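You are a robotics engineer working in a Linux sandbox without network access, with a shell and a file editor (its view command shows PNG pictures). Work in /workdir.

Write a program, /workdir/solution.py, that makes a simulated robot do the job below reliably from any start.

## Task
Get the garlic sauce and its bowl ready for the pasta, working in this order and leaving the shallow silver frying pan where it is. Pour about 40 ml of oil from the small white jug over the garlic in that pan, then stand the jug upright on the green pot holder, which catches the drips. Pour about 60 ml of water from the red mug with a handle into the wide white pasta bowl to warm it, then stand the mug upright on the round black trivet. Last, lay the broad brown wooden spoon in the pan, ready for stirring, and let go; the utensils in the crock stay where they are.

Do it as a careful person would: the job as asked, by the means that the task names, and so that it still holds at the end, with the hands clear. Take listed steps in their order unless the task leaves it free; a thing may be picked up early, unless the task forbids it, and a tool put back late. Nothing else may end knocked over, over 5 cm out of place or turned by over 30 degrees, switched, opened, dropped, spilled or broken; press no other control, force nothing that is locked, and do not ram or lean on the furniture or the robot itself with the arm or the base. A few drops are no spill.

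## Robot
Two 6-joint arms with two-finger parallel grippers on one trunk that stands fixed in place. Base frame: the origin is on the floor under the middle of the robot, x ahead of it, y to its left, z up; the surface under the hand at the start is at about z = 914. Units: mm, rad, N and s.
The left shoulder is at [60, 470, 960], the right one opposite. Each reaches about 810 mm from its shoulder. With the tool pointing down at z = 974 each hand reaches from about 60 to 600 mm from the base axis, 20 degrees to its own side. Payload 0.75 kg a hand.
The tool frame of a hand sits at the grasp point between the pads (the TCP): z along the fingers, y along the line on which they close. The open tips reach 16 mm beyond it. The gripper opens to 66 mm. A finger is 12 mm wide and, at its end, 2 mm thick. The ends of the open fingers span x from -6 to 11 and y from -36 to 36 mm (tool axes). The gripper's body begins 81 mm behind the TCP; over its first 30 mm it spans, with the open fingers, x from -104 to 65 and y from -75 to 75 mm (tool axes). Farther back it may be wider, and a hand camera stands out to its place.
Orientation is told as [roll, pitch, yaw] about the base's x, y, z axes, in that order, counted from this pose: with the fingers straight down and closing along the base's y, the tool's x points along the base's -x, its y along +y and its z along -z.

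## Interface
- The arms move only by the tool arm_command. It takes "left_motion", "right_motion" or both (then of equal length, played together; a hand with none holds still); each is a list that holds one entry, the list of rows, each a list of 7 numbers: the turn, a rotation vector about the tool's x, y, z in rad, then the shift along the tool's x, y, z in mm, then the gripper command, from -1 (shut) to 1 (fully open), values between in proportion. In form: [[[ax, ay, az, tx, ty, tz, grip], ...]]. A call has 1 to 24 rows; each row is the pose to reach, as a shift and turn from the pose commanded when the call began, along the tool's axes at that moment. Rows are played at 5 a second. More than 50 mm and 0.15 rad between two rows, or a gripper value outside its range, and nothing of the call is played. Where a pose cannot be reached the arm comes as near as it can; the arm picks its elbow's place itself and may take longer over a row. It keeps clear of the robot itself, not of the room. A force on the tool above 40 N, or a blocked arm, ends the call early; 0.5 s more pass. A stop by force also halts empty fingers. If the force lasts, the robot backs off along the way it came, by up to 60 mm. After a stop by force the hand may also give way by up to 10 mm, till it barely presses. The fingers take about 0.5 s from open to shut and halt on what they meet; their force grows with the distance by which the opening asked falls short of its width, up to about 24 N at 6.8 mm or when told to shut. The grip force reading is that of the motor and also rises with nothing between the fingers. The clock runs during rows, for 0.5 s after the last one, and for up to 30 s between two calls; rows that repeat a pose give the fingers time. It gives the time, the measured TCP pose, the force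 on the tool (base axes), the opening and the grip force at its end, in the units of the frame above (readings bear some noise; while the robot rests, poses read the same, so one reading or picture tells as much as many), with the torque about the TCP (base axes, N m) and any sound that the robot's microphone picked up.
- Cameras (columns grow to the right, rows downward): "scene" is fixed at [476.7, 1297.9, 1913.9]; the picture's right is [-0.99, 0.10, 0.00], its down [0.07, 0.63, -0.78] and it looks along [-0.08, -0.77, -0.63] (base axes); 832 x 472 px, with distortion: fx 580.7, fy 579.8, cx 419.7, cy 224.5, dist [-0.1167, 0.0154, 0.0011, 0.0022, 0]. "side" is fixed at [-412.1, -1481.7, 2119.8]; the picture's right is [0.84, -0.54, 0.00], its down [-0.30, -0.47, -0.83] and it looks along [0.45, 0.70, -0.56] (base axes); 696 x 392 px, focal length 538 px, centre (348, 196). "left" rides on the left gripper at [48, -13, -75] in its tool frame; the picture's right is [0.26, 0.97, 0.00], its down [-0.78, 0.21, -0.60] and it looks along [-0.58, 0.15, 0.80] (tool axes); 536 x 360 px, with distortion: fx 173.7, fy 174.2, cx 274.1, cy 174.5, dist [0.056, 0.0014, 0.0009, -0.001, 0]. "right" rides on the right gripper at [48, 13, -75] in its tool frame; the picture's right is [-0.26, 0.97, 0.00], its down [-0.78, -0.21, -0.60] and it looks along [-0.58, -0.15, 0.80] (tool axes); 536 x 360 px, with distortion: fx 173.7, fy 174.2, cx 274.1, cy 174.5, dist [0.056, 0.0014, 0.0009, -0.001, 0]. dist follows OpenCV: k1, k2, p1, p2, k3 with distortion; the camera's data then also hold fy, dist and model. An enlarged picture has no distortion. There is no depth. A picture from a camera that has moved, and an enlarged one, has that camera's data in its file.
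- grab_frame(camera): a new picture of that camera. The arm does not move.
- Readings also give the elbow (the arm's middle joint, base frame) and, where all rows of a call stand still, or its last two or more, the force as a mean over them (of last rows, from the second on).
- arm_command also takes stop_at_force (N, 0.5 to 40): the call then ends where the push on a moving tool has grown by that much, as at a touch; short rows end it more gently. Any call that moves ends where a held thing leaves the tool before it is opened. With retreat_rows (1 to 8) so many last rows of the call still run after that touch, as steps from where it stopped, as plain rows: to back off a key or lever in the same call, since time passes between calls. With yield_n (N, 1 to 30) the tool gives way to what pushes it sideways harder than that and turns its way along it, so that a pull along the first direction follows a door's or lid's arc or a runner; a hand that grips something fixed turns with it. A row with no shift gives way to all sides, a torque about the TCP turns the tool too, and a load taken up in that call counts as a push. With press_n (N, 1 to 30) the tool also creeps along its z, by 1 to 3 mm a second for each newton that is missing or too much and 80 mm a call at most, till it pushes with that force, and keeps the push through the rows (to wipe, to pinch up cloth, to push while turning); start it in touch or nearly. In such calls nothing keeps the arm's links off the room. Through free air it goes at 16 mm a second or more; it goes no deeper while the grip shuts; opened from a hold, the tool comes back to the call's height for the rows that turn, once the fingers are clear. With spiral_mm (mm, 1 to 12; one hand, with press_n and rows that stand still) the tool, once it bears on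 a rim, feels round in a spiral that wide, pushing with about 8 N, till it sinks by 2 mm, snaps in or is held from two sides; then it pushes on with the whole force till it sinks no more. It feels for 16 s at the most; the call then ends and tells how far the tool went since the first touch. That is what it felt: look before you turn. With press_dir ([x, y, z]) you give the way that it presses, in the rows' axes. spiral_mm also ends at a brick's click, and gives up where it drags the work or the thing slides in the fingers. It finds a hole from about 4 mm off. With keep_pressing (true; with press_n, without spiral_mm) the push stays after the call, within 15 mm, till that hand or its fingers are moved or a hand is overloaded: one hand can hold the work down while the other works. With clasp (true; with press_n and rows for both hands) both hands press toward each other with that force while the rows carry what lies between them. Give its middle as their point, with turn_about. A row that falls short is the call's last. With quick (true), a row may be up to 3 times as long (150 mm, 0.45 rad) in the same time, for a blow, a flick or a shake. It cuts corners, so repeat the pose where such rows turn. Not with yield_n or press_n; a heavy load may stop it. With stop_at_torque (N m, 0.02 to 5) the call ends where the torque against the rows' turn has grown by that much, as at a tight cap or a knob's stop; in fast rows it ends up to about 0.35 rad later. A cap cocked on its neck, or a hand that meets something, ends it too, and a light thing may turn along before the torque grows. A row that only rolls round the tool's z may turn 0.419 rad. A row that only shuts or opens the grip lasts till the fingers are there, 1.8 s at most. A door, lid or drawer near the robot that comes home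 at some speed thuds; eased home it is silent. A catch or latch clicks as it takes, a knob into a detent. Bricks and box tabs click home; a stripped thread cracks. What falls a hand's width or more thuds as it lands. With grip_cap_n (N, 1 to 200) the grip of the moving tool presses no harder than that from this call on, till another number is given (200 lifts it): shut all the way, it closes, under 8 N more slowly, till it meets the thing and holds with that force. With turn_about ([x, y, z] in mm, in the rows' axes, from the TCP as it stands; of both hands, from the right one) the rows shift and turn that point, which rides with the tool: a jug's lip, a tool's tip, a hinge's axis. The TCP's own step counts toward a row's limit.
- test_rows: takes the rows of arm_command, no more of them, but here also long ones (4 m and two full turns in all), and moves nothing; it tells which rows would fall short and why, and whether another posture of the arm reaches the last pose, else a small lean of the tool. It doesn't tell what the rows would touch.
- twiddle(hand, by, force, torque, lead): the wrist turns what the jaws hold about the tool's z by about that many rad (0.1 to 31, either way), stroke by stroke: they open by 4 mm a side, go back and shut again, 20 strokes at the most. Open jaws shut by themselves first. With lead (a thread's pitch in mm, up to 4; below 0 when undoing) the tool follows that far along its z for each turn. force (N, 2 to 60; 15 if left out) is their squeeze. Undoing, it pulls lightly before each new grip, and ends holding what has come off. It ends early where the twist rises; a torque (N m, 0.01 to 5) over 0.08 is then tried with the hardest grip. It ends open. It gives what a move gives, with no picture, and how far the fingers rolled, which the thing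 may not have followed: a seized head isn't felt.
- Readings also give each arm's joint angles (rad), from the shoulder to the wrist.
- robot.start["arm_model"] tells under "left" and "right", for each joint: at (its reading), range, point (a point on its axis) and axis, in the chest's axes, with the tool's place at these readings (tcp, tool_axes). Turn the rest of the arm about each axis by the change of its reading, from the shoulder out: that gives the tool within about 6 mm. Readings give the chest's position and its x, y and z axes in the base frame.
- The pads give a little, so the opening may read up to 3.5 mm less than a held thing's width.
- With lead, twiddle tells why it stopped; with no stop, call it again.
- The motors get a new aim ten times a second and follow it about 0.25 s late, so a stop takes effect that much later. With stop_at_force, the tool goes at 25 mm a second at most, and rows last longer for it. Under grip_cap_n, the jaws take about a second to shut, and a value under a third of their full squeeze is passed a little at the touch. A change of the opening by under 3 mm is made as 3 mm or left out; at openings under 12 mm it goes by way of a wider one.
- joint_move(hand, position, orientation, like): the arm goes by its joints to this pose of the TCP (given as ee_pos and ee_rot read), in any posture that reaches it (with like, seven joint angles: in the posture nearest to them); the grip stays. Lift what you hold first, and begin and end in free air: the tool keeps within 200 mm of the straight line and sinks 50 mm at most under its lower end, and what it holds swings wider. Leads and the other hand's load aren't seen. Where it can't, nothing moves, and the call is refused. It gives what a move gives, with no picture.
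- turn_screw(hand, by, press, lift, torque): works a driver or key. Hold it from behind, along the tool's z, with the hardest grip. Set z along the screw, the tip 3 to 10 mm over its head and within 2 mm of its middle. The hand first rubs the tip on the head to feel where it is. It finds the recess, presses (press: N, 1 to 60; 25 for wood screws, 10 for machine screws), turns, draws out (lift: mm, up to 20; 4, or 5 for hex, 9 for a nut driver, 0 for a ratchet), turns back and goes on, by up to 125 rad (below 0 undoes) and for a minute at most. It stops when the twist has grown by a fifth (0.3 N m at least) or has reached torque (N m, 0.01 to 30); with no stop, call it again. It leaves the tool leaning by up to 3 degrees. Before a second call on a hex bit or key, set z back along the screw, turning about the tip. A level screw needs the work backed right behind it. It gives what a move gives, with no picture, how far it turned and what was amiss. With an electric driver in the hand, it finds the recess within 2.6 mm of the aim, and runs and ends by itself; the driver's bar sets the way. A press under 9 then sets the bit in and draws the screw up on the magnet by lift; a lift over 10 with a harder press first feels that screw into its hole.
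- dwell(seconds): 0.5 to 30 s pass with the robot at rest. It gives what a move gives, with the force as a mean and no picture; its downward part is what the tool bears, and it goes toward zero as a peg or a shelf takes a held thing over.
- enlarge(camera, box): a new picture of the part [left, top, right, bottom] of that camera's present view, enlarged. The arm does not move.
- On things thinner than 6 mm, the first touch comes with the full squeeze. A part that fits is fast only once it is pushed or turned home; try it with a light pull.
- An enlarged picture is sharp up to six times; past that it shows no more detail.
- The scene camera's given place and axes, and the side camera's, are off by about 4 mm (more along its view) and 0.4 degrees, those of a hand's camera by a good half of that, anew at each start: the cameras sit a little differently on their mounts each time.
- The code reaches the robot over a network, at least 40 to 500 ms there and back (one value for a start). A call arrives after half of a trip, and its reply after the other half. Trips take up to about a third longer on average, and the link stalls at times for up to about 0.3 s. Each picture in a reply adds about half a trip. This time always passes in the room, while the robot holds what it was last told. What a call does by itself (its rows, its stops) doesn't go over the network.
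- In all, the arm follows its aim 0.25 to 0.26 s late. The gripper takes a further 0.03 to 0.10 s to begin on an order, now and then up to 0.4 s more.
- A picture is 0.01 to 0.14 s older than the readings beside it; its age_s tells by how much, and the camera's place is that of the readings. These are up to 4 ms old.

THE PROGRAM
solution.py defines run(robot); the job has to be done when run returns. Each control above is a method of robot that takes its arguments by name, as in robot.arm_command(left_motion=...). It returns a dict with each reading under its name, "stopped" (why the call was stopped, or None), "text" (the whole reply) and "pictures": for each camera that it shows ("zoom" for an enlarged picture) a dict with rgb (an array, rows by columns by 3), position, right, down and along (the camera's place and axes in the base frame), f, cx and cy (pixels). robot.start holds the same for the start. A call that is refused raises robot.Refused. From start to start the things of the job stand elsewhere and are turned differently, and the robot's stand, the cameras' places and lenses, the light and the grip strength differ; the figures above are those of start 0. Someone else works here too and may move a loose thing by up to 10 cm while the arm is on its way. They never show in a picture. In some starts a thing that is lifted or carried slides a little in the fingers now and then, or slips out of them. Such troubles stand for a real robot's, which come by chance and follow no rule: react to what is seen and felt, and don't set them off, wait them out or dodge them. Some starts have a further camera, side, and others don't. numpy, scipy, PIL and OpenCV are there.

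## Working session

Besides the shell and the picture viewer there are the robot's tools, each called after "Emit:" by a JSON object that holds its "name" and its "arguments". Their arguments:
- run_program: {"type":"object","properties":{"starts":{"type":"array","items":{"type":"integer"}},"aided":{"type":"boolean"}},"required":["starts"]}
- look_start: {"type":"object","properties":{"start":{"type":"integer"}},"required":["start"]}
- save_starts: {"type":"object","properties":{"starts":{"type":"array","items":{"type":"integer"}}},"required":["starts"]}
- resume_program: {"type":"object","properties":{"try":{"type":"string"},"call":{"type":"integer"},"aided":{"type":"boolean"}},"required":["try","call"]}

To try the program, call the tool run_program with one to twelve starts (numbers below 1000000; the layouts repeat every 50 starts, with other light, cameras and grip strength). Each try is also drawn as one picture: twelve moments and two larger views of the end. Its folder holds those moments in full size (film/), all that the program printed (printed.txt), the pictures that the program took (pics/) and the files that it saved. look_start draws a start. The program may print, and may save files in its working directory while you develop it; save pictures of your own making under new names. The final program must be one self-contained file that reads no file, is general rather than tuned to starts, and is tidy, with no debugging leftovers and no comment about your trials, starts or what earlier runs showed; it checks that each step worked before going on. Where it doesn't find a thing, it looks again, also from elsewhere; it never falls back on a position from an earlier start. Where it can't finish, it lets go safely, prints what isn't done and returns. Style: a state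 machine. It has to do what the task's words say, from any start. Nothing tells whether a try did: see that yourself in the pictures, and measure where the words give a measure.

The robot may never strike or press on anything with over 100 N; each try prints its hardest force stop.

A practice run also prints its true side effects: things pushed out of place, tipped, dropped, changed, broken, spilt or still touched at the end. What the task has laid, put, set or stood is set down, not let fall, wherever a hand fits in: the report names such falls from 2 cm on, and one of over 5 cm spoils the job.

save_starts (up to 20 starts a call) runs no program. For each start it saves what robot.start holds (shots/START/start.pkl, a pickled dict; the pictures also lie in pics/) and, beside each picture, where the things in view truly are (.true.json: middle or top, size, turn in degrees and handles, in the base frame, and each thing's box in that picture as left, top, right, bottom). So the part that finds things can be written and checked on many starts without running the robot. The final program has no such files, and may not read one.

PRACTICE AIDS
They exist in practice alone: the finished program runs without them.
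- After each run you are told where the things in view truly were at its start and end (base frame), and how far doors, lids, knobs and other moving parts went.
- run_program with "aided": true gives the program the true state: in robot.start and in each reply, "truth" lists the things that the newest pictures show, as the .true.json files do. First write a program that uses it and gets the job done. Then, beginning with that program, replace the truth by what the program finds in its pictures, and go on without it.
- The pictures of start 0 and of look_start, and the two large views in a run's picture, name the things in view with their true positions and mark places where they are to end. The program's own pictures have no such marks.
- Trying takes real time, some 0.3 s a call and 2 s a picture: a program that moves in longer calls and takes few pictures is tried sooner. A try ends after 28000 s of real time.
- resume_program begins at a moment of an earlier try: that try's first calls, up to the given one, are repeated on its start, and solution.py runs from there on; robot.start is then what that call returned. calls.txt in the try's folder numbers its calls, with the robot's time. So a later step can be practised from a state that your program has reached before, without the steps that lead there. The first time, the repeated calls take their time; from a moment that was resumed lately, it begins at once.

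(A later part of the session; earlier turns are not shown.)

```bash
cd /workdir; cat src/f_plan.py src/g_kitchen.py
```

```text
# ---------------------------------------------------------------- planning

# Balls (x, y, z, radius) that cover the hand, in tool axes. The first six are the fingers.
HAND_BALLS = np.array([(0, s * y, z, r) for y, z, r in ((16, 6, 11), (22, -22, 18), (28, -52, 26)) for s in (1, -1)]
                      + [(x, s * y, -95, r) for x, y, r in ((14, 61, 22), (-14, 61, 22), (0, 22, 31)) for s in (1, -1)]
                      + [(-93, 0, -122, 37), (-55, 0, -112, 30), (54, 0, -95, 27), (0, 0, -135, 40), (0, 0, -175, 40),
                         (0, 0, -215, 45)], float)
# A block is an upright slab with round ends: x0, y0, x1, y1, radius, bottom, top.
TRUNK = np.array([0, -300, 0, 300, 100, 0, 1000.0])
# What stands around the work, measured from the pan's middle: the pots on the back burners, their handles,
# the free burner, the spoon rest, and the things along the wall.
BACKGROUND = np.array([(222, 55, 222, -80, 118, 0, 1065), (222, -435, 222, -435, 104, 0, 1128), (93, -477, 93, -393, 10, 1030, 1048),
                       (222, 55, 183, 203, 22, 0, 1062), (222, 55, 183, -227, 22, 0, 1062), (0, -435, 0, -435, 125, 0, 945),
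                       (234, -245, 234, -245, 70, 0, 945), (243, 253, 243, 253, 45, 0, 962), (380, 200, 380, 1000, 110, 0, 1110)], float)
PAN_HANDLE = np.array([(-60, -115, -147, -277, 16, 0, 1024)], float)
Pinches = namedtuple("Pinches", "grasps costs sights")
Pour = namedtuple("Pour", "lip heading spot rise pull first")
Leg = namedtuple("Leg", "planner grasp pour place")
Stands = namedtuple("Stands", "frames costs")


def blocks_at(blocks, place):
    return list(blocks + np.r_[place[:2, 3], place[:2, 3], 0, 0, 0])


def blocks_of(shape, place, hollow):
    """The blocks that a thing takes up. The pan counts as full to the rim unless it is to be hollow."""
    x, y, z = place[:3, 3]
    if isinstance(shape, Utensil):
        ends = apply(place, [130 * X, -145 * X])
        return [(*ends[:, :2].ravel(), 30, 0, ends[:, 2].max() + 15)]
    blocks = [(x, y, x, y, shape.reach, 0, z + shape.height + 3)]
    if isinstance(shape, Vessel):
        blocks.append((x, y, *apply(place, 68 * X)[:2], 9, 0, z + shape.height - 7))
    if shape is PAN and hollow:
        rim = apply(place, polar(shape.reach - 6, around(10)))[:, :2]
        blocks = [(*a, *b, 6, 0, z + shape.height) for a, b in zip(rim, np.roll(rim, 1, 0))] + [(x, y, x, y, shape.reach, 0, z + shape.floor)]
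    return blocks + (blocks_at(PAN_HANDLE, place) if shape is PAN else [])


def ball_clearance(centres, radii, blocks):
    """The least free distance of each set of balls from the counter and the blocks."""
    start, span = blocks[:, :2], blocks[:, 2:4] - blocks[:, :2]
    offset = centres[..., None, :2] - start
    along = np.clip((offset * span).sum(-1) / ((span ** 2).sum(-1) + 1e-9), 0, 1)
    aside = norm(offset - along[..., None] * span, axis=-1) - blocks[:, 4]
    above = np.maximum(blocks[:, 5] - centres[..., 2:], centres[..., 2:] - blocks[:, 6])
    distance = np.where((aside > 0) & (above > 0), np.hypot(aside, above), np.maximum(aside, above))
    return (np.minimum(distance.min(-1), centres[..., 2] - COUNTER) - radii).min(-1)


def arm_clearance(side, joints, tools, blocks, balls=HAND_BALLS):
    elbow, wrist = np.moveaxis(forward_kinematics(side, joints)[1][..., 1:, None, :], -3, 0)
    forearm = elbow + np.array([[0.3], [0.55], [0.8]]) * (wrist - elbow)
    hand = apply(tools.reshape(-1, 4, 4), balls[:, :3]).reshape(tools.shape[:-2] + (-1, 3))
    own_body = norm((hand - SHOULDER[side])[..., :2], axis=-1).min(-1) - 130
    return np.minimum(own_body, ball_clearance(np.concatenate([hand, forearm], -2), np.r_[balls[:, 3], [42] * 3], blocks))


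def load_clearance(thing, frames, blocks):
    return ball_clearance(apply(frames.reshape(-1, 4, 4), thing.skin), 7, blocks).reshape(frames.shape[:-2])


def rim_pinch(vessel, azimuth, lean, flip):
    """The tool's pose, in the vessel's axes, with one finger inside the wall and one outside."""
    sine, cosine, depth = abs(np.sin(lean)), np.cos(lean), 35 - 15 * abs(lean)
    sunk = depth - 16 * cosine - 6 * sine
    behind = (sunk + 10 * sine) / (cosine - 0.25 * sine)
    front, back = 16 * sine + 6 * cosine, behind * sine + (10 + 0.25 * behind) * cosine
    radius = vessel.profile(vessel.height - 10) - vessel.wall / 2
    position = [radius - (front + back) ** 2 / radius / 24, np.sign(lean) * (back - front) / 2, vessel.height - sunk]
    tool = pose(spin(X, lean) @ spin(Z, np.pi / 2) @ DOWN @ spin(Z, np.pi * flip), position)
    slant = (vessel.profile(vessel.height) - vessel.profile(vessel.height - depth - 5)) / depth
    return pose(spin(Z, azimuth)) @ turned(tool, min(1.5 * slant, 0) * Y, apply(tool, 7 * Z))


def lips_for(vessel, grasp, eye):
    """The places on the rim to pour over with this grasp, and their costs.

    They lie across from the pinch, or the weight would twist the vessel in the fingers, and in view of the hand's camera.
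    """
    away = bearing(grasp[:3, 3]) + np.pi
    lips = np.pi + np.linspace(-0.5, 0.5, 7) if vessel.spout else away + np.linspace(-0.25, 0.25, 3)
    points = vessel.inner_wall(np.arange(25, 65, 10)[:, None, None], lips[:, None] + np.linspace(-1.5, 1.5, 13))
    view = (vessel.open_to(points, apply(grasp, eye)) & ~behind_fingers(apply(inv(grasp), points), eye, 5)).mean((0, 2))
    twist = abs(wrap(lips - away))
    usable = (view > 0.05) & (abs(wrap(lips)) > 0.9) & (twist < 0.7)
    return lips[usable], (12 * ramp(view, 0.35, 0.1) ** 1.5 + 3 * twist)[usable]


def rim_pinches(vessel, eye):
    """All usable pinches, each with its cost and the further cost of pouring with it."""
    finger = np.array([(s * (6 + (16 - z) / 4), y, z) for s in (-1, 0, 1) for y in (-22, -12, -2, 2, 12, 22) for z in (16, 6, -4, -16)])
    pinches = []
    for lean in np.arange(-vessel.most_lean, vessel.most_lean + 0.01, 0.15):
        for flip in (0, 1):
            for azimuth in around(24):
                grasp = rim_pinch(vessel, azimuth, lean, flip)
                beside_handle = norm(apply(grasp, finger)[:, None] - vessel.handle, axis=-1).min() > 12
                if beside_handle and (not vessel.spout or abs(azimuth) < 1.9):
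                    cost = 3 * max(abs(lean) - 0.3, 0) + 0.6 * abs(azimuth) * bool(vessel.spout)
                    pinches.append((grasp, cost, lips_for(vessel, grasp, eye)[1].min(initial=np.inf)))
    return Pinches(*map(np.array, zip(*pinches)))


def edge_pinches(utensil):
    """Pinches from edge to edge, from either face. A pinch that leans across lets the utensil roll in the fingers."""
    pinches = []
    for face, flip, across, along in product((0, np.pi), (0, np.pi), (0, 0.1, -0.1, 0.2, -0.2, 0.33, -0.33), np.linspace(-0.45, 0.45, 7)):
        grasp = utensil.hold @ pose(spin(X, face + across) @ spin(Y, along) @ DOWN @ spin(Z, flip)) @ pose(position=(-3, 0, -8))
        pinches.append((grasp, 80 * across ** 2 + 3 * abs(across) + abs(along), 0.0))
    return Pinches(*map(np.array, zip(*pinches)))


def homeward(side, position):
    return unit((SHOULDER[side] - position) * [1, 1, 0])


def hover(tools, height=45):
    """The poses from which the fingers slide along their length to these."""
    return shifted(tools, -tools[..., :3, 2] * height / np.maximum(-tools[..., 2:3, 2], 0.6))


def tilted(vessel, pour, tilt):
    """The vessel's pose at a tilt: from the first tilt on, its lip is over the spot and all of it above the spot."""
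    lip, heading, spot, rise, pull, first = (np.asarray(part) for part in pour)
    rotation = spin(Z, heading) @ spin(Y, tilt) @ spin(Z, -lip)
    heights = np.linspace(0, vessel.height, 11)
    edge = vessel.radius(vessel.height, lip)
    drop = (np.multiply.outer(np.cos(tilt), vessel.height - heights)
            + np.asarray(np.sin(tilt))[..., None] * (vessel.profile(heights) - edge[..., None])).max(-1)
    position = spot + np.maximum(drop, rise)[..., None] * Z + ramp(tilt, first, 0.0)[..., None] * pull
    return pose(rotation, position - (rotation @ polar(edge, lip, vessel.height)[..., None])[..., 0])


class Planner:
    """Finds poses and ways for one arm and one thing among the others. `care` scales the margins that it demands."""

    def __init__(self, arm, thing, blocks, care):
        self.arm, self.thing, self.blocks, self.care = arm, thing, blocks, care
        self.balls = HAND_BALLS if isinstance(thing, Vessel) else HAND_BALLS[6:]    # fingers have to go in beside a flat thing

    def margin(self, tools, frames=None, stride=0.7):
        """For each row of tool poses, with the thing's poses: 1 where all is roomy, below 0 where the row can't be passed through."""
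        joints, slack = self.arm.joints_for(tools)
        slack = np.minimum(slack, joints[..., 2] - 0.62 - 0.1 * self.care)    # a straight elbow reads false forces
        steady = abs(np.diff(joints, axis=-2)).max((-1, -2), initial=0) < stride
        margin = np.array(np.where(steady, np.minimum((slack.min(-1) - 0.08 * self.care) / 0.3, 1), -1))
        open_rows = margin > 0
        if open_rows.any():
            free = arm_clearance(self.arm.side, joints[open_rows], tools[open_rows], self.blocks, self.balls).min(-1)
            if frames is not None:
                free = np.minimum(free, load_clearance(self.thing, frames[open_rows], self.blocks).min(-1, initial=99) + 4)
            margin[open_rows] = np.minimum(margin[open_rows], (free - 8 - 6 * self.care) / 15)
        return margin

    def holds(self, grasps, frames):
        """What it costs to take or leave the thing with each grasp at each of these poses."""
        costs = []
        for grasp in grasps:
            tools = frames @ grasp
            margin = self.margin(np.stack([hover(tools), tools], 1))
            costs.append(np.where(margin > 0, 1.5 * (1 - margin), np.inf))
        return np.array(costs)

    def pours(self, grasp, target, place, tilts):
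        """Ways to pour into the target with this grasp over this range of tilts, with their costs, the best first."""
        vessel = self.thing
        (lips, sights), home = lips_for(vessel, grasp, self.arm.mount[:3, 3]), homeward(self.arm.side, place[:3, 3])
        if not len(lips):
            return []
        k, heading, aside, rise = (a.reshape(-1, 1) for a in np.meshgrid(range(len(lips)), around(30), target.aims, [20, 50, 80]))
        spot = apply(place, (target.height + 20) * Z) + aside[..., None] * home + polar(target.lead, heading)
        options = Pour(lips[k], heading, spot, rise, 0 * spot, tilts[0] + 0 * heading)
        cost = (aside / 40 + rise / 50 + sights[k])[:, 0]
        frames = tilted(vessel, options, np.array(tilts))
        margin = self.margin(frames @ grasp, frames, stride=2.5)
        best = np.repeat([k for k in np.argsort(cost - 1.5 * margin) if margin[k] > 0][:30], 4)
        if not len(best):
            return []
        pull = np.resize([0, 70, 140, 210], len(best))
        options = Pour(*(part[best] for part in options))._replace(pull=pull[:, None, None] * home)
        frames = tilted(vessel, options, np.linspace(0, tilts[1], 13))
        margin = self.margin(frames @ grasp, frames, stride=0.45)
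        cost = cost[best] + pull / 300 + 1.5 * (1 - margin)
        return [(cost[k], Pour(*(part[k, 0] for part in options))) for k in np.argsort(cost) if margin[k] > 0]

    def route(self, grasp, start, end):
        """Poses that carry the thing level from start to end, over or round the things between."""
        def raised(frame, height, pull):
            rise = max(height - frame[2, 3], 0)
            return shifted(frame, rise * Z + pull * homeward(self.arm.side, frame[:3, 3]) * ramp(rise, 0, 40))

        turn = difference(start, end)[2]
        for height in COUNTER + np.array([130, 90, 50, 185]):
            for leave, arrive, bow in ((0, 0, 0), (50, 0, 0), (0, 50, 0), (60, 60, 0), (130, 0, 0), (0, 130, 0), (130, 130, 0),
                                       (40, 40, 90), (40, 40, -90)):
                first, last = raised(start, height, leave), raised(end, height, arrive)
                span = (last - first)[:3, 3]
                for angle in (turn, turn - 2 * np.pi * np.sign(turn)):
                    middle = nudged(first, np.r_[angle / 2 * Z, span / 2 + bow * unit(np.cross(Z, span))])
                    corners = [start, first, middle, last, end]
                    frames = np.concatenate([between(a, b, 14, 0.07) for a, b in zip(corners, corners[1:])])
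                    if isinstance(self.thing, Vessel):    # at both ends it is bound to be near to what it rests on
                        free = shifted(frames, np.outer(np.maximum(COUNTER + 40 - frames[:, 2, 3], 0), Z))
                    else:
                        free = frames[np.minimum(*(norm((frames - rest)[:, :3, 3], axis=1) for rest in (start, end))) > 58]
                    if self.margin((frames @ grasp)[None], free[None], stride=0.35)[0] > 0:
                        return frames
        return None

    def linked(self, grasp, start, pours, stands):
        """The cheapest of the pours and of the stands that routes join up: the cost and the leg."""
        costs = stands.costs + self.holds([grasp], stands.frames)[0]
        for pour_cost, pour in pours[:9:3]:
            middle = start if pour is None else tilted(self.thing, pour, 0.0)
            if pour is None or self.route(grasp, start, middle) is not None:
                turns = abs(wrap(bearing(stands.frames[:, :3, 0]) - bearing(middle[:3, 0])))
                for k in np.argsort(costs + 0.15 * turns)[:4]:
                    if costs[k] < np.inf and self.route(grasp, middle, stands.frames[k]) is not None:
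                        return pour_cost + costs[k], Leg(self, grasp, pour, stands.frames[k])
        return np.inf, None


def standing(vessel, spots, costs, blocks):
    """The poses in which the vessel has room on the spots, and their costs."""
    frames = pose(spin(Z, around(24)), spots[:, None]).reshape(-1, 4, 4)
    room = load_clearance(vessel, shifted(frames, 30 * Z), blocks) > 14
    return Stands(frames[room], np.repeat(costs, 24)[room])


def lying(utensil, pan, place, blocks):
    """The poses in which the utensil has room with its tip on the pan's floor and its handle on the rim; flat is best."""
    tip, half_length, half_thickness = 80, utensil.hull[:, 0].max(), 4
    slope, rolls = np.arctan2(pan.height - pan.floor, pan.reach + tip), np.setdiff1d(np.arange(-6, 6), [-3, 3]) * np.pi / 6
    lies = pose(spin(Y, slope), tip * X) @ pose(spin(X, rolls), -half_length * X)
    lies = shifted(lies, np.outer(pan.floor + half_thickness - apply(lies, utensil.hull)[..., 2].min(1), Z))
    frames = (place @ pose(spin(Z, around(24)))[:, None] @ lies).reshape(-1, 4, 4)
    roomy = load_clearance(utensil, frames, blocks) > 12
    return Stands(frames[roomy], np.tile(12 * np.sin(rolls) ** 2, 24)[roomy])


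def next_leg(planners, start, goals, rests, pouring, held):
    """The first leg of the cheapest way to take the thing, pour from it if that is still to do, and leave it on a goal.

    A leg is all that one grasp does. Between legs the thing stands on one of the rests.
    `held` is the grasp with which the first planner's hand holds it already, if it does.
    """
    frames = np.concatenate([goals.frames, rests.frames])
    sets = [(planner, planner.arm.pinches(planner.thing)) for planner in planners if held is None or len(rests.frames)]
    if held is not None:
        sets.insert(0, (planners[0], Pinches(held[None], np.zeros(1), np.zeros(1))))
    owners = [planner for planner, pinches in sets for _ in pinches.costs]
    grasps, costs, sights = (np.concatenate(parts) for parts in zip(*(pinches for _, pinches in sets)))
    holds = np.vstack([planner.holds(pinches.grasps, np.concatenate([start[None], frames])) for planner, pinches in sets])
    takes, holds = holds[:, 0] + costs if held is None else np.r_[0, costs[1:] + np.inf], holds[:, 1:]
    pause = np.r_[goals.costs + 9, rests.costs + 5]
    ends = np.r_[goals.costs, rests.costs + np.inf]
    ends = np.minimum(ends, pause + (holds + (costs + (holds + ends).min(1, initial=np.inf))[:, None]).min(0))
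    finishes = (holds + ends).min(1, initial=np.inf)
    arrivals = (takes[:, None] + holds).min(0) + pause
    detours = (holds + arrivals).min(1, initial=np.inf) + costs if pouring else np.inf + costs
    bounds = np.minimum(takes, detours) + finishes
    sights = sights if pouring else 0 * costs
    least, best = np.inf, None
    for g in np.argsort(bounds + sights):
        if bounds[g] + sights[g] + 1.5 * bool(pouring) >= least:
            break
        pours = owners[g].pours(grasps[g], *pouring) if pouring else [(0, None)]
        if not pours or bounds[g] + pours[0][0] >= least:
            continue
        if takes[g] <= detours[g]:
            cost, leg = owners[g].linked(grasps[g], start, pours, Stands(frames, takes[g] + ends))
        else:
            carrier = (takes[:, None] + holds + pause + holds[g]).min(1).argmin()
            onward = takes[carrier] + pause + holds[g] + costs[g] + finishes[g]
            cost, leg = owners[carrier].linked(grasps[carrier], start, [(pours[0][0], None)], Stands(frames, onward))
        if cost < least:
            least, best = cost, leg
    return least, best


# ---------------------------------------------------------------- the kitchen

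class Kitchen:
    """Where the things are, and the fixed cameras that find them."""

    def __init__(self, link, arms):
        self.link, self.arms = link, arms
        self.cameras = [name for name in ("scene", "side") if name in link.robot.start["pictures"]]
        self.places, self.turns, self.stove = {}, {}, None

    def blocks(self, *left_out):
        things = [block for shape, place in self.places.items() if shape not in left_out
                  for block in blocks_of(shape, place, SPOON in left_out)]
        return np.array([TRUNK] + things + ([] if self.stove is None else blocks_at(BACKGROUND, self.stove)))

    def on_surface(self, spots):
        """The spots, each at the height of the counter or of the mat that lies there."""
        spots = spots * [1, 1, 0] + COUNTER * Z
        for mat in (HOLDER, TRIVET):
            if mat in self.places:
                spots[apart(pose(position=spots), self.places[mat]) < mat.reach, 2] = COUNTER + mat.floor
        return spots

    def goals(self, thing, dish, side):
        """The poses in which the thing may be left on or in the dish; a vessel may stand a little nearer to the arm."""
        place = self.places[dish]
        if isinstance(thing, Utensil):
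            return lying(thing, dish, place, np.array(self.blocks(thing, dish).tolist() + blocks_at(PAN_HANDLE, place)))
        steps = np.array([0, 18, 35])
        spots = apply(place, dish.floor * Z) + np.outer(steps, homeward(side, place[:3, 3]))
        return standing(thing, spots, steps / 15, self.blocks(thing))

    def rests(self, thing):
        """The poses on the free counter beside the stove, where both arms may reach a vessel."""
        spots = apply(self.stove, [(x, y, 0) for x in (-135, -80, -20, 40) for y in (200, 260)])
        gaps = np.min([apart(pose(position=spots), self.places[mat]) - 1.2 * mat.reach for mat in (HOLDER, TRIVET)], axis=0)
        spots = spots[(gaps > 42) & isinstance(thing, Vessel)]
        return standing(thing, spots, np.zeros(len(spots)), self.blocks(thing)) if len(spots) else Stands(np.zeros((0, 4, 4)), np.zeros(0))

    def picture(self, camera, box=None):
        """A picture from a fixed camera, set straight, with the arms and their loads masked out."""
        picture = self.link.picture(camera, box)
        clouds = [cloud for arm in self.arms.values() for cloud in arm.clouds()]
        if camera not in self.turns:
            picture.cover(clouds)
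            self.turns[camera] = fixed_camera_turn(picture)
        picture.pose = nudged(picture.pose, np.r_[self.turns[camera], 0, 0, 0])
        picture.cover(clouds)
        picture.closer = lambda points: self.picture(camera, box_around(picture, points, 4))
        return picture

    def views(self):
        return [self.picture(camera) for camera in self.cameras]

    @staticmethod
    def rate(shape, views, seed, reach):
        """How well each view shows the shape near the seed, and its pose there."""
        spots = grid_around(seed[:3, 3], reach, 2.5)
        scores, places = map(np.array, zip(*(best_place(view, shape.plain, spots, counter_colour(view)) for view in views)))
        return scores, pose(places[scores.argmax(), :3, :3], np.average(places[:, :3, 3], 0, scores ** 2 + 1e-9))

    def candidates(self, shape, views, spots):
        """Places where the shape may stand, the likeliest first: the score of each view, and the pose."""
        seeds = [item for view in views for item in likely_places(view, shape.plain, spots, counter_colour(view))]
        found = []
        for _, seed in sorted(seeds, key=lambda item: -item[0])[:8]:
            if all(apart(seed, place) > 35 for _, place in found):
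                found.append(self.rate(shape, views, seed, 25))
        return sorted(found, key=lambda item: -item[0].sum())

    def find_dish(self, dish, views, spots):
        scores, place = (self.candidates(dish, views, spots) or [(np.zeros(1), None)])[0]
        note("dish", dish.name, scores, place is not None and place[:3, 3])
        return place if scores.max() > 0.1 else None

    def find_vessel(self, vessel, views, spots):
        for _, guess in self.candidates(vessel, views, self.on_surface(spots))[:5]:
            fits = [recognise(view.closer(apply(guess, vessel.hull)), vessel, guess, 0.005, 12)
                    for view in views if view.shows(apply(guess, vessel.middle))]
            fit = max(fits, key=lambda fit: fit.support, default=Fit(guess, 0.0))
            note("examine", vessel.name, guess[:3, 3], fit.support, fit.pose[:3, 3], np.degrees(bearing(fit.pose[:3, 0])))
            if fit.support > 0.3:
                return upright(fit.pose, self.on_surface(fit.pose[None, :3, 3])[0, 2])
        return None

    @staticmethod
    def find_utensil(utensil, views, spots):
        """Only the hand's camera, the first view, shows it well enough."""
        view = views[0]
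        colours = utensil.looks(*np.moveaxis(view.colour - counter_colour(view), -1, 0))
        for guess in likely_lies(view, colours, utensil, spots + 25 * Z):
            picture = view.closer(apply(guess, utensil.grown(40)))
            variants = product((0, np.pi), (0, -0.4, 0.4), (0, -30, 30))
            fit = fit_utensil(picture, utensil, [guess @ pose(spin(X, face + roll), slide * X) for face, roll, slide in variants], 10)
            note("examine", utensil.name, guess[:3, 3], fit.support, likeness(view, colours, utensil, fit.pose), fit.pose[:3, 3], fit.pose[:3, 2], picture=picture, shape=utensil, frame=fit.pose)
            if fit.support > 0.4 and likeness(view, colours, utensil, fit.pose) > 0.3:
                return fit.pose
        return None

    def find(self, shape, views, spots):
        """Note where the shape is, if it shows on or near one of the spots."""
        finder = {Vessel: self.find_vessel, Utensil: self.find_utensil}.get(type(shape), self.find_dish)
        place = finder(shape, views, spots)
        if place is not None:
            self.places[shape] = place
            if shape is PAN and self.stove is None:
                self.stove = place
        return place is not None

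    def has_moved(self, shape, views):
        """Whether the thing shows clearly better somewhere near than where it was; if so, note its new place."""
        old = self.places[shape]
        spots, there = grid_around(old[:3, 3], 120, 6), self.rate(shape, views, old, 12.5)[0].sum()
        for scores, place in self.candidates(shape, views, spots)[:1]:
            note("moved?", shape.name, there, scores, (place - old)[:2, 3])
            if apart(place, old) > 18 and scores.sum() > 1.3 * there + 0.05:
                return self.find(shape, views, spots) and apart(self.places[shape], old) > 18
        return False
```

```bash
cd /workdir; cat src/h_cook.py src/i_program.py
```

```text
# ---------------------------------------------------------------- skills

# Postures, as joint angles: out of the way, five views that set all joints differently, and views over the worktop.
PARK = np.array([-1.5, -0.6, 1.7, 0, 1.7, 0])
VIEWS = np.array([[0.1, -0.45, 1.55, 0, 1.4, 0], [0.75, -0.3, 1.35, 0.6, 1.75, 1.3], [0.65, -0.3, 1.35, -0.6, 1.75, -1.5],
                  [0.5, -0.45, 1.6, 0.1, 1.1, 2.9], [0.9, -0.25, 1.45, -0.3, 1.0, -2.6]])
LOOKOUTS = np.array([[waist, -0.1, 1.25, 0, bend, 0] for bend in (1.5, 1.95) for waist in (0.1, 0.65, -0.45, 1.05)])
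GAUGE_TILTS, POUR_TILTS = (0.3, 0.6, 0.9), (1.02, 1.47)
LIFT = 45


class Cook:
    """What the robot can do. Each skill raises Trouble if it does not work out."""

    def __init__(self, robot):
        self.link = Link(robot)
        self.arms = {side: Arm(self.link, side) for side in SHOULDER}
        self.kitchen = Kitchen(self.link, self.arms)
        self.places = self.kitchen.places

    # with empty hands

    def calibrate(self, arm):
        arm.line_views.clear()
        pictures = []
        for joints in VIEWS:
            arm.swing(joints)
            pictures.append(arm.picture())
            arm.sight_lines(pictures[-1])
        arm.sight_fingertips(pictures)
        arm.search_errors()
        arm.swing(PARK)

    def travel(self, arm, joints):
        """Swing to a posture, by way of high ones if the direct way is not free."""
        def high(posture):
            return np.r_[posture[0], -0.45, 1.45, posture[3], min(posture[4], 1.7), posture[5]]

        start, blocks = arm.joints, self.kitchen.blocks()
        if abs(joints - start).max() < 0.06:
            return
        for way in ([joints], [high(joints), joints], [high(start), joints], [high(start), high(joints), joints]):
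            postures = np.concatenate([np.linspace(a, b, 30) for a, b in zip([start] + way, way)])
            free = arm_clearance(arm.side, postures, arm.tool_at(postures), blocks)
            if (free > np.minimum(35, np.where(np.arange(len(free)) < len(free) / 2, free[0], free[-1]) - 3)).all():
                break
        for posture in way:
            arm.swing(posture)

    def back_off(self, arm):
        """Let go of whatever is between the fingers, and draw them out from among the things."""
        arm.load = None
        if arm.grip == -1 and arm.gap > 2:
            arm.set_grip(max(arm.gap + 10, Vessel.opening), 5)
        for height in (70, 45):
            if arm.tool[2, 3] < COUNTER + 160 and arm.joints_for(hover(arm.tool, height))[1] > 0:
                return arm.go(hover(arm.tool, height), mm=8)

    def search(self, shape, side):
        """Look for a thing from one lookout after the other, with the hand's camera and the fixed ones."""
        arm = self.arms[side]
        for joints in LOOKOUTS:
            self.travel(arm, joints)
            if arm.grip < 1:
                arm.set_grip(66)
            views = [arm.overview()] + ([] if isinstance(shape, Utensil) else self.kitchen.views())
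            if self.kitchen.find(shape, views, worktop(side)):
                return
        raise Trouble(f"the {shape.name} was not found")

    def look_at(self, arm, thing, doubt):
        """Measure a resting thing with the hand's camera; its pose as seen from this hand."""
        place, tool = self.places[thing], arm.tool
        picture = arm.picture(apply(place, thing.hull))
        if isinstance(thing, Utensil):
            fit = fit_utensil(picture, thing, [place, place @ pose(spin(X, np.pi))][:1 + (doubt > 8)], doubt)
        elif doubt > 8:
            fit = recognise(picture, thing, place, 0.03, doubt)
        else:
            fit = fit_shape(picture, thing, place, np.diag([0.012, 0.012, 0.05, doubt, doubt, 0.7 * doubt]))
        note("look", thing.name, "support %.2f" % fit.support, "shift", difference(place, fit.pose) * [57, 57, 57, 1, 1, 1], picture=picture, shape=thing, frame=fit.pose)
        if fit.support < 0.3:
            del self.places[thing]
            raise Trouble(f"the {thing.name} is not where it was")
        if isinstance(thing, Vessel):
            arm.sight(picture, fit.pose, upright(fit.pose, place[2, 3]), [0.02, 0.02, 1, 50, 50, 3])
        seen = arm.tool @ inv(tool) @ fit.pose
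        self.places[thing] = upright(seen, place[2, 3]) if isinstance(thing, Vessel) else seen
        return seen

    def approach(self, leg):
        planner, tool = leg.planner, self.places[leg.planner.thing] @ leg.grasp
        heights = [h for h in (130, 105, 80) if planner.margin(np.array([[hover(tool, h), hover(tool)]]))[0] > 0] + [55]
        self.travel(planner.arm, planner.arm.joints_for(hover(tool, heights[0] + 8))[0])
        self.look_at(planner.arm, planner.thing, 12)

    def take(self, leg):
        """Steer the fingers to the grasp by sight, and shut them."""
        arm, thing = leg.planner.arm, leg.planner.thing
        seen = self.places[thing]
        arm.set_grip(thing.opening)
        for height in (50, 0) if isinstance(thing, Vessel) else (50, 22, 0):
            for _ in range(4):
                arm.go(hover(seen @ leg.grasp, height), mm=12)
                arm.settle(hover(seen @ leg.grasp, height))
                seen = self.look_at(arm, thing, 4)
                miss = difference(np.eye(4), inv(arm.tool) @ hover(seen @ leg.grasp, height))
                note("miss", miss * [57, 57, 57, 1, 1, 1], self.link.readings[arm.side + "_contact_force"])
                if norm(miss[3:] * [1, 1, 0.6]) < 2.5 + height / 30 and norm(miss[:3]) < 0.035:
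                    break
        if norm(miss[3:]) > 7:
            raise Trouble(f"the fingers did not get round the {thing.name}")
        arm.set_grip(0, 5)
        note("gap", arm.gap)
        if not thing.gaps[0] < arm.gap < thing.gaps[1]:
            raise Trouble(f"the fingers missed the {thing.name}")
        arm.load = Load(thing, inv(arm.tool) @ seen)

    # with a load

    @staticmethod
    def holds(arm):
        return arm.load is not None and arm.gap > 1.5

    def feel(self, arm):
        """Measure how the held thing lies in the fingers."""
        thing, frame, tool = arm.load.thing, arm.carried, arm.tool
        if not self.holds(arm):
            raise Trouble(f"the {thing.name} slipped out of the fingers")
        picture = arm.picture()
        guesses = [frame]
        if isinstance(thing, Utensil) and arm.gap < 14 and abs(arm.load.in_tool[1, 2]) < 0.7:    # it has rolled onto its faces
            guesses = [turned(frame, roll * frame[:3, 0], apply(tool, 7 * Z)) for roll in (1.4, -1.4)]
        fit = max((fit_in_hand(picture, thing, guess, tool) for guess in guesses), key=lambda fit: fit.support)
        note("in hand", "support %.2f" % fit.support, difference(np.eye(4), inv(frame) @ fit.pose)[:3] * 57, "tip", apply(inv(fit.pose) @ tool, 7 * Z), "tilt %.1f gap %.1f" % (np.degrees(tilt_of(fit.pose)), arm.gap), picture=picture, shape=thing, frame=fit.pose)
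        if fit.support > 0.25 or len(guesses) > 1:
            arm.load = Load(thing, inv(tool) @ fit.pose)

    def lift(self, arm):
        """Lift the thing gently off its place, square to it, and see how it hangs."""
        up = arm.carried[:3, 2] * np.sign(arm.carried[2, 2])
        arm.go(shifted(arm.tool, LIFT * up), mm=5)
        self.feel(arm)

    def carry(self, planner, end):
        arm = planner.arm
        for care in planner.care - np.array([0, 0.3, 0.6]):
            frames = Planner(arm, planner.thing, planner.blocks, care).route(inv(arm.load.in_tool), level(planner.thing, arm.carried), end)
            if frames is not None:
                arm.follow(frames @ inv(arm.load.in_tool))
                return self.feel(arm)
        raise Trouble(f"no way was found for the {planner.thing.name}")

    def tip(self, arm, pour, tilt, speed=0.07):
        """Tilt the held vessel along the pour's path, let it come to rest, and see how it hangs."""
        now = tilt_of(arm.carried)
        tilts = np.linspace(now, tilt, int(abs(tilt - now) / speed) + 2)[1:]
        arm.follow(tilted(arm.load.thing, pour, np.r_[tilts, [tilt] * 3]) @ inv(arm.load.in_tool))
        self.feel(arm)

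    def gauge(self, arm, pour, expected, doubt):
        """Read the held vessel's filling at each of GAUGE_TILTS."""
        vessel, scores = arm.load.thing, {}
        for tilt in sorted(GAUGE_TILTS, reverse=bool(tilt_of(arm.carried) > GAUGE_TILTS[1])):
            self.tip(arm, pour, tilt)
            picture = arm.picture(apply(arm.carried, vessel.inner_wall(np.array([[20], [70]]), around(12)).reshape(-1, 3)))
            scores[tilt] = filling_scores(picture, vessel, arm.carried)
            note("gauge", tilt, VOLUMES[scores[tilt].argmax()], scores[tilt].max(), picture=picture, shape=vessel, frame=arm.carried)
        return read_filling([scores[tilt] for tilt in GAUGE_TILTS], expected, doubt)

    def pour_down_to(self, arm, pour, capacity):
        """Tilt the vessel until it has this capacity left, or as near as the range allows; the capacity reached."""
        tilts = np.linspace(*POUR_TILTS, 60)
        capacities = np.array([arm.load.thing.capacity(pour.lip, tilt) for tilt in tilts])
        tilt = np.interp(-capacity, -capacities, tilts)
        self.tip(arm, pour, tilts[0])
        self.tip(arm, pour, tilt - 0.04, 0.025)
        self.tip(arm, pour, tilt, 0.025)
        self.link.move("dwell", seconds=3)
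        note("PEAK", np.degrees(tilt), np.degrees(tilt_of(arm.carried)))
        self.tip(arm, pour, tilts[0])
        return np.interp(tilt, tilts, capacities)

    def lower(self, arm, frame, deepest=25):
        """Lower the held thing until it rests, which should be in this pose. The soft arm then lags behind its aim."""
        tool = frame @ inv(arm.load.in_tool)
        arm.go(shifted(tool, 10 * Z), mm=5)
        for depth in np.arange(-7, deepest, 3):
            before = arm.tool[2, 3]
            arm.follow([shifted(tool, -depth * Z)] * 2)
            height = arm.tool[2, 3] - tool[2, 3]
            note("lower", depth, (arm.tool - tool)[:3, 3], self.link.readings[arm.side + "_contact_force"])
            if height + depth > 3.5 + max(height, 0) / 2 and before - arm.tool[2, 3] < 1.5:
                return arm.follow([arm.tool] * 2)
        raise Trouble(f"nothing was felt under the {arm.load.thing.name}")

    def set_down(self, arm, frame):
        vessel = arm.load.thing
        self.lower(arm, frame)
        self.feel(arm)
        if tilt_of(arm.carried) > 0.15:
            raise Trouble(f"the {vessel.name} does not stand level")
        self.places[vessel] = upright(arm.carried, frame[2, 3])
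        self.back_off(arm)

    def lay_down(self, arm, frame):
        """Lay the held utensil down without pressing on it. It may roll flat as it touches."""
        utensil, tool = arm.load.thing, frame @ inv(arm.load.in_tool)
        arm.go(shifted(tool, 8 * Z), mm=5)
        with suppress(Trouble):
            arm.go([shifted(tool, -2 * Z)] * 3, mm=3)
        note("laid", (arm.tool - tool)[:3, 3], arm.gap)
        flat = frame @ pose(spin(X, -np.arctan2(frame[2, 1], frame[2, 2])))
        self.places[utensil] = shifted(flat, -28 * abs(frame[2, 1]) * Z)
        self.back_off(arm)


def level(thing, frame):
    return upright(frame) if isinstance(thing, Vessel) else frame


# ---------------------------------------------------------------- the state machine

class State(Enum):
    CALIBRATE = auto()
    SURVEY = auto()
    PLAN = auto()
    APPROACH = auto()
    TAKE = auto()
    CARRY = auto()
    GAUGE = auto()
    POUR = auto()
    PLACE = auto()
    RECOVER = auto()
    GIVE_UP = auto()
    END = auto()


@dataclass
class Dose:
    """A pour, and what is known of it so far. Volumes are those that the gauge reads."""
    liquid: str
    target: Dish
    amount: float
    usual: float                # the filling to expect
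    clings: float               # what stays in the vessel beyond its capacity
    full: np.ndarray = None     # the readings before the first round
    capacity: float = None      # that of a round whose outcome is still to be read
    poured: float = 0.0
    rounds: int = 0

    @property
    def done(self):
        return self.poured > self.amount - 3 and self.capacity is None or self.rounds > 4

    def read(self, readings):
        """Take in what the gauge shows. Where it shows nothing, the reckoning stands."""
        seen = readings[np.isfinite(readings)]
        if self.full is None:
            self.full = np.nan_to_num(readings, nan=np.median(seen) if len(seen) else self.usual)
        elif len(seen):
            self.poured = np.nanmedian(self.full - readings)
            if self.capacity is not None:
                self.clings = np.clip(self.full.mean() - self.poured - self.capacity, -10, 30)
        self.capacity = None


@dataclass
class Job:
    """What is to be done with one thing, and the arm on its side."""
    thing: object
    side: str
    goal: Dish
    dose: Dose = None

    @property
    def pours(self):
        return self.dose is not None and not self.dose.done


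class Program:
    PATIENCE = 10    # troubles and changes of plan, for each job

    def __init__(self, robot):
        self.cook = Cook(robot)
        self.arms, self.kitchen, self.places = self.cook.arms, self.cook.kitchen, self.cook.places
        self.jobs = [Job(JUG, "left", HOLDER, Dose("oil", PAN, 40, usual=102, clings=13)),
                     Job(MUG, "left", TRIVET, Dose("water", BOWL, 60, usual=117, clings=13)),
                     Job(SPOON, "right", PAN)]
        self.job, self.leg, self.calibrated, self.setbacks = self.jobs[0], None, set(), Counter()

    def run(self):
        state = State.CALIBRATE
        while state is not State.END:
            note("STATE", state.name, self.job.thing.name)
            try:
                state = getattr(self, state.name.lower())()
            except (Trouble, self.cook.link.robot.Refused) as trouble:
                print(f"{state.name}: {trouble}")
                state = self.again(State.RECOVER)
        for job in self.jobs:
            if job.dose and job.dose.poured < 0.8 * job.dose.amount:
                print(f"Not done: {job.dose.poured:.0f} of {job.dose.amount} ml of {job.dose.liquid} are in the {job.dose.target.name}.")
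            if not self.is_on_goal(job):
                print(f"Not done: the {job.thing.name} is not known to rest on the {job.goal.name}.")

    def again(self, state):
        self.setbacks[self.job.thing] += 1
        return state if self.setbacks[self.job.thing] <= self.PATIENCE else State.GIVE_UP

    @property
    def arm(self):
        """The arm of the present leg."""
        return self.leg.planner.arm if self.leg else self.arms[self.job.side]

    def is_on_goal(self, job):
        if job.thing not in self.places or job.goal not in self.places or self.arm.load and self.arm.load.thing is job.thing:
            return False
        place, goal = self.places[job.thing], self.places[job.goal]
        if isinstance(job.thing, Vessel):
            return apart(place, goal) < 55
        blade = place @ pose(position=110 * X)
        return apart(blade, goal) < 90 and blade[2, 3] < COUNTER + job.goal.height

    def has_moved(self, dish):
        return self.kitchen.has_moved(dish, self.kitchen.views() + [self.arm.overview()])

    # the states

    def calibrate(self):
        """Learn each arm's errors while the other is parked."""
        self.arms["right"].swing(PARK)
        for side, arm in self.arms.items():
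            if side not in self.calibrated:
                self.cook.calibrate(arm)
                self.calibrated.add(side)
        return State.SURVEY

    def survey(self):
        """With the arms out of the way, see where the things are, and take up the first job that is open."""
        self.park()
        views = self.kitchen.views()
        for shape in (PAN, BOWL, TRIVET, HOLDER, MUG, JUG):
            side = "right" if shape is PAN else "left"
            if shape in self.places:
                self.kitchen.has_moved(shape, views)
            elif not self.kitchen.find(shape, views, worktop(side)):
                self.cook.search(shape, side)
                self.park()
        open_jobs = [job for job in self.jobs if job.pours or not self.is_on_goal(job)]
        if not open_jobs:
            return State.END
        self.job, self.leg = open_jobs[0], None
        if self.job.thing not in self.places:
            self.cook.search(self.job.thing, self.job.side)
        return State.SURVEY if self.is_on_goal(self.job) and not self.job.pours else State.PLAN

    def plan(self):
        """Choose the next leg. Narrower margins and changes of grasp are for when nothing else will do."""
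        job, load = self.job, self.arm.load
        blocks, start = self.kitchen.blocks(job.thing), level(job.thing, self.arm.carried) if load else self.places[job.thing]
        arms = sorted(self.arms.values(), key=lambda arm: arm is not self.arm)
        goals, rests = self.kitchen.goals(job.thing, job.goal, job.side), self.kitchen.rests(job.thing)
        pouring = (job.dose.target, self.places[job.dose.target], POUR_TILTS) if job.pours else None
        least, best = np.inf, None
        for care, regrasps in ((1, 0), (0.5, 0), (0, 0), (1, 1), (0.5, 1), (0, 1), (-0.5, 0), (-0.5, 1)):
            penalty = (3 if load else 6) * (1 - care)
            if penalty + 7 * regrasps + 4 < least and (len(rests.frames) or not regrasps):
                planners = [Planner(arm, job.thing, blocks, care) for arm in arms[:1 + regrasps]]
                cost, leg = next_leg(planners, start, goals, Stands(*(part[:len(part) * regrasps] for part in rests)), pouring,
                                     inv(load.in_tool) if load else None)
                note("plan", care, regrasps, cost, describe(leg))
                if cost + penalty < least:
                    least, best = cost + penalty, leg
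        if best is None:
            raise Trouble(f"no way was found for the {job.thing.name}")
        if best.planner.arm is not self.arm:
            self.park()
        self.leg = best
        return State.CARRY if load else State.APPROACH

    def approach(self):
        planned = self.places[self.job.thing]
        self.cook.approach(self.leg)
        change = difference(planned, self.places[self.job.thing])
        return State.TAKE if norm(change[:3]) < 0.15 and norm(change[3:]) < 18 else self.again(State.PLAN)

    def take(self):
        self.cook.take(self.leg)
        self.cook.lift(self.arm)
        return State.PLAN

    def carry(self):
        """Carry the thing to where it pours or is set down, and make sure that its destination is still there."""
        job, leg = self.job, self.leg
        self.cook.carry(leg.planner, tilted(job.thing, leg.pour, 0.0) if leg.pour else shifted(leg.place, LIFT * Z))
        if self.has_moved(job.dose.target if leg.pour else job.goal):
            return self.again(State.PLAN)
        return State.GAUGE if leg.pour else State.PLACE

    def gauge(self):
        dose = self.job.dose
        expected = dose.usual if dose.full is None else dose.full.mean() - dose.poured
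        readings = self.cook.gauge(self.arm, self.leg.pour, expected, 30 if dose.capacity is None else 10)
        dose.read(readings)
        note("DOSE", readings, dose.poured, dose.clings)
        if not dose.done:
            return State.POUR
        self.cook.tip(self.arm, self.leg.pour, 0.0)
        return State.PLAN

    def pour(self):
        """One round of pouring. The first aims a little short, since too much can't be taken back."""
        dose = self.job.dose
        if self.has_moved(dose.target):
            self.cook.tip(self.arm, self.leg.pour, 0.0)
            return self.again(State.PLAN)
        rest = dose.full.mean() - dose.amount + (0 if dose.rounds else 8)
        dose.rounds += 1
        dose.capacity = self.cook.pour_down_to(self.arm, self.leg.pour, rest - dose.clings)
        dose.poured = dose.full.mean() - dose.capacity - dose.clings
        return State.GAUGE

    def place(self):
        (self.cook.set_down if isinstance(self.job.thing, Vessel) else self.cook.lay_down)(self.arm, self.leg.place)
        self.cook.look_at(self.arm, self.job.thing, 12)
        return State.SURVEY if self.is_on_goal(self.job) else self.again(State.SURVEY)

    def recover(self):
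        """Get back to a state from which to plan anew: the thing level in the hand, or the hands empty and clear."""
        if len(self.calibrated) < len(self.arms):
            return State.CALIBRATE
        if self.cook.holds(self.arm):
            self.steady()
            return State.PLAN
        if self.arm.load:
            self.places.pop(self.job.thing, None)
        self.cook.back_off(self.arm)
        return State.SURVEY

    def give_up(self):
        """Put back what is still in the hand, or else set it down where it is, and clear the hands."""
        arm, place = self.arm, self.places.get(self.job.thing)
        if self.cook.holds(arm):
            with suppress(Trouble):
                self.steady()
                self.cook.carry(self.leg.planner, shifted(place, LIFT * Z))
            with suppress(Trouble):
                self.cook.lower(arm, shifted(level(self.job.thing, arm.carried), -15 * Z), arm.carried[2, 3] - COUNTER)
        with suppress(Trouble):
            self.cook.back_off(arm)
            self.park()
        return State.END

    # shared steps

    def park(self):
        for arm in self.arms.values():
            self.cook.travel(arm, PARK)

    def steady(self):
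        """Bring the held thing level and clear of what is under it."""
        self.cook.feel(self.arm)
        if self.leg.pour and tilt_of(self.arm.carried) > 0.2 and self.job.dose.rounds + (self.arm.carried[2, 3] > COUNTER + 55):
            self.cook.tip(self.arm, self.leg.pour, 0.0)
        elif self.arm.carried[2, 3] < COUNTER + (40 if isinstance(self.job.thing, Vessel) else 75):
            self.cook.lift(self.arm)


def run(robot):
    Program(robot).run()
```

```bash
cd /workdir; cat dev/lib.py dev/t36.py dev/t41.py dev/t35.py dev/e16.py dev/nn.sh dev/sub.py dev/chk.py
```

```text
import sys,glob,pickle,time
sys.path.insert(0,'/workdir/dev')
for _f in sorted(glob.glob('/workdir/src/[a-y]_*.py')): exec(compile(open(_f).read(),_f,'exec'))
from common import *
np.set_printoptions(precision=2,suppress=True,linewidth=170)
def axis_of(t,off):
    a=np.radians(t['yaw']); return pose(spin(Z,a),[*(np.array(t['centre'][:2])-off*np.array([np.cos(a),np.sin(a)])),t['foot_top_z'][0]])
def tpose(T,v): return axis_of(T['milk jug'],17) if v is JUG else axis_of(T['mug'],19)
def dots(pic,P,col=(0,255,255),k=1,im=None,gam=.7):
    if im is None: im=cv2.resize((255*(pic.rgb/255.)**gam).astype(np.uint8),None,fx=k,fy=k,interpolation=cv2.INTER_CUBIC)
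    for u in pic.project(P):
        if np.abs(u).max()<5000: cv2.circle(im,tuple(np.round(((u+.5)*k-.5)*8).astype(int)),7,col,-1,cv2.LINE_AA,3)
    return im
def show(pic,shape,T,**kw): return dots(pic,visible_outline(pic,shape,T).points,**kw)
def runlog(pat):
    d=sorted(glob.glob('/workdir/runs/'+pat))[-1]; L=pickle.load(open(d+'/log.pkl','rb'))
    return L
def pic_of(l):
    d=dict(l['pic']); d['rgb']=cv2.imdecode(d['rgb'],1); return Picture(d)
def logtruth(L):
    T={}
    for l in L:
        for t in l['truth'] or []: T.setdefault(t['name'],t)
    return T
S10=[52,55,56,59,60,71,73,74,80,83]
class FakeLink:
    def __init__(s,L): s.L=L; s.cur=None
    def set(s,l): s.cur=l; s.readings=dict(l['read'])
    def picture(s,camera,box=None): return pic_of(s.cur)
def fake_arm(L,side):
    link=FakeLink(L); l=[l for l in L if l['camera']==side and not l['zoom']][0]; link.set(l); d=dict(l['pic']); d['rgb']=cv2.imdecode(d['rgb'],1)
    link.readings['pictures']={side:d}; return Arm(link,side)
def tplaces(T):
    def at(n,yaw=0,d=(0,0,0)): return pose(spin(Z,yaw),[*T[n]['centre'][:2],914])@pose(position=d)
    return {JUG:tpose(T,JUG),MUG:tpose(T,MUG),PAN:at('frying pan',0,(48,89,0)),BOWL:at('pasta bowl'),TRIVET:at('trivet'),HOLDER:at('pot holder',np.radians(T['pot holder']['yaw']),(0,-11,0))}
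SH={s.name:s for s in (JUG,MUG,PAN,BOWL,TRIVET,HOLDER,SPOON)}
def lpic(l):
    p=pic_of(l)
    if 'pose' in l:
        p.pose=l['pose']
        if l['camera'] in SHOULDER:
            c=l['camera']; mount=l['mount'][c]; r=l['read']; rp=pose(Rotation.from_euler("xyz",r[c+'_ee_rot']).as_matrix()@DOWN,r[c+'_ee_pos'])
            tool=p.pose@inv(pic_of(l).pose)@rp; p.tool=tool
            p.hidden=lambda q: behind_fingers(apply(inv(tool),q),mount[:3,3],r[c+'_finger_gap'])
    return p
def sheet(run,idx,name='a.png',n=3,w=420,mark=True,gam=.7):
    L=runlog(run) if isinstance(run,str) else run; ims=[]
    for i in idx:
        l=L[i]; p=lpic(l); k=w/max(p.size)
        im=cv2.resize((255*(p.rgb/255.)**gam).astype(np.uint8),None,fx=k,fy=k,interpolation=cv2.INTER_AREA)
        if mark and l.get('shape') in SH: im=show(p,SH[l['shape']],l['frame'],k=k,im=im)
        ims.append(label(im,i))
    save(name,grid(ims,n))
exec('def describe'+open('/workdir/dev/hook.py').read().split('def describe')[1].split('run2=run')[0])
VERBOSE=[]
def note(*a,**k):
    if VERBOSE: print(*a)
from lib import *
L=runlog('033_start3')
def program(s,noise=0,rng=np.random.default_rng(0)):
    p=Program.__new__(Program); p.arms={'right':fake_arm(L,'right'),'left':fake_arm(L,'left')}
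    for a in p.arms.values(): a.errors*=0
    K=p.kitchen=Kitchen.__new__(Kitchen); K.places=p.places=tplaces(truth(s)); K.stove=K.places[PAN]
    p.jobs=[Job(JUG,"left",HOLDER,Dose("oil",PAN,40,102,13)),Job(MUG,"left",TRIVET,Dose("water",BOWL,60,117,13)),Job(SPOON,"right",PAN)]; p.leg=None; p.park=lambda:None
    return p
if __name__=='__main__':
  rng=np.random.default_rng(0); seen=Counter()
  for s in range(40):
    d=tuple(np.array(truth(s)['frying pan']['centre'][:2],int)-[429,-192]); seen[d]+=1
    if seen[d]>2: continue
    p=program(s); P=p.places; P[JUG]=shifted(P[HOLDER],12*Z); P[MUG]=shifted(P[TRIVET],18*Z); n=rng.normal(size=2)*6
    P[SPOON]=pose(spin(Y,-np.radians(21))@spin(Z,np.pi/2),[588+d[0]+n[0],-494+d[1]+n[1],943]); p.job=p.jobs[2]; t=time.time()
    try: p.plan(); g=p.leg.grasp; print(s,*d,n.round(),'care',p.leg.planner.care,describe(p.leg),'roll %.2f'%p.leg.place[2,1],'%.1fs'%(time.time()-t))
    except Trouble as e: print(s,*d,e)
from lib import *
import lib; VERBOSE.append(1)
for run,pairs in (('036_start8',[(16,17),(58,61),(63,66)]),('034_start103',[(16,17)]),('034_start53',[(16,17)])):
  L=runlog(run)
  for a,b in pairs:
    arm=fake_arm(L,'right'); arm.link.set(L[a]); arm.errors=L[a]['errors']['right']; v=arm.overview()
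    def closer(p): arm.link.set(L[b]); return arm.picture()
    v.closer=closer; t=time.time(); print(run,a); Kitchen.find_utensil(SPOON,[v],worktop('right')); print('%.1f s'%(time.time()-t))
from lib import *
L=runlog('033_start3'); arm=fake_arm(L,'right'); arm.errors*=0
F0=pose(spin(Y,-np.radians(21))@spin(Z,np.pi/2),[588,-494,943])
K=Kitchen.__new__(Kitchen); K.places=tplaces(truth(3)); K.stove=K.places[PAN]
B=K.blocks(SPOON); goals=K.goals(SPOON,PAN,'right'); G=goals.frames[goals.frames[:,2,2]>0]
for flip in (0,np.pi):
    g=pose(spin(Z,-.17)@spin(X,-.08)@spin(Y,.5)@DOWN@spin(Z,flip),[30,-5,0])@pose(position=-9*Z)
    T=F0@g; print('cam',np.sign(g[0,0]),'camera at',apply(T,[60,13,-88]),'rail corner',apply(T,[[28,75,-81],[-28,75,-81],[28,-75,-81],[-28,-75,-81]]).round().tolist(), arm.joints_for(T)[0])
    for F in G:
        T=F@g; j,sl=arm.joints_for(T); cl=[ball_clearance(apply(T,b[None,:3]),b[3],B) for b in HAND_BALLS[6:]]
        print('%4.0f'%np.degrees(bearing(F[:3,0])),j,'%.2f clear %.0f ball %d'%(sl,min(cl),6+np.argmin(cl)),'%.0f'%arm_clearance('right',j,T,B,HAND_BALLS[6:]))
def run2(robot):
    p=Program(robot); p.jobs=p.jobs[2:]; p.job=p.jobs[0]; p.run()
#!/bin/sh
# condensed notes of a run
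for d in /workdir/runs/$1*; do echo "== $d"; grep -v -e ' dish ' -e 'examine [jm]' -e 'plan .* inf None' -e ' gauge ' $d/notes.txt | cut -c1-4,10-${2:-150} | awk '/^ *[0-9]+ (miss|lower)/{m=$0;next} /look [a-z]+ support/{l=$0;if(!t)print;next} /STATE TAKE/{t=1;next} /STATE (PLAN|APPROACH|SURVEY)/{next} {if(m&&!/look/){if(t)print l; print m};m="";t=0;print}' ; done
def sub(f,a,b):
    s=open('/workdir/src/'+f).read(); assert s.count(a)==1,(f,a,s.count(a)); open('/workdir/src/'+f,'w').write(s.replace(a,b))
import symtable,builtins,sys,ast
src=open(sys.argv[1]).read(); top=symtable.symtable(src,'s','exec')
names={s.get_name() for s in top.get_symbols() if s.is_assigned() or s.is_imported() or s.is_namespace()}|set(dir(builtins))
used=set()
def walk(t):
    for s in t.get_symbols():
        if s.is_referenced() and (s.is_global() or t is top):
            used.add(s.get_name())
            if s.get_name() not in names: print('undefined',s.get_name(),'in',t.get_name())
    for c in t.get_children(): walk(c)
walk(top)
if 'run' not in names: print('no run')
if len(sys.argv)>2:
    print('unused',names-set(dir(builtins))-used)
    tree=ast.parse(src); attrs={n.attr for n in ast.walk(tree) if isinstance(n,ast.Attribute) and isinstance(n.ctx,ast.Load)}
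    print('unused methods',{f.name for c in tree.body if isinstance(c,ast.ClassDef) for f in c.body if isinstance(f,ast.FunctionDef)}-attrs)
    print('unused attrs',{n.attr for n in ast.walk(tree) if isinstance(n,ast.Attribute) and isinstance(n.ctx,ast.Store)}-attrs)
```

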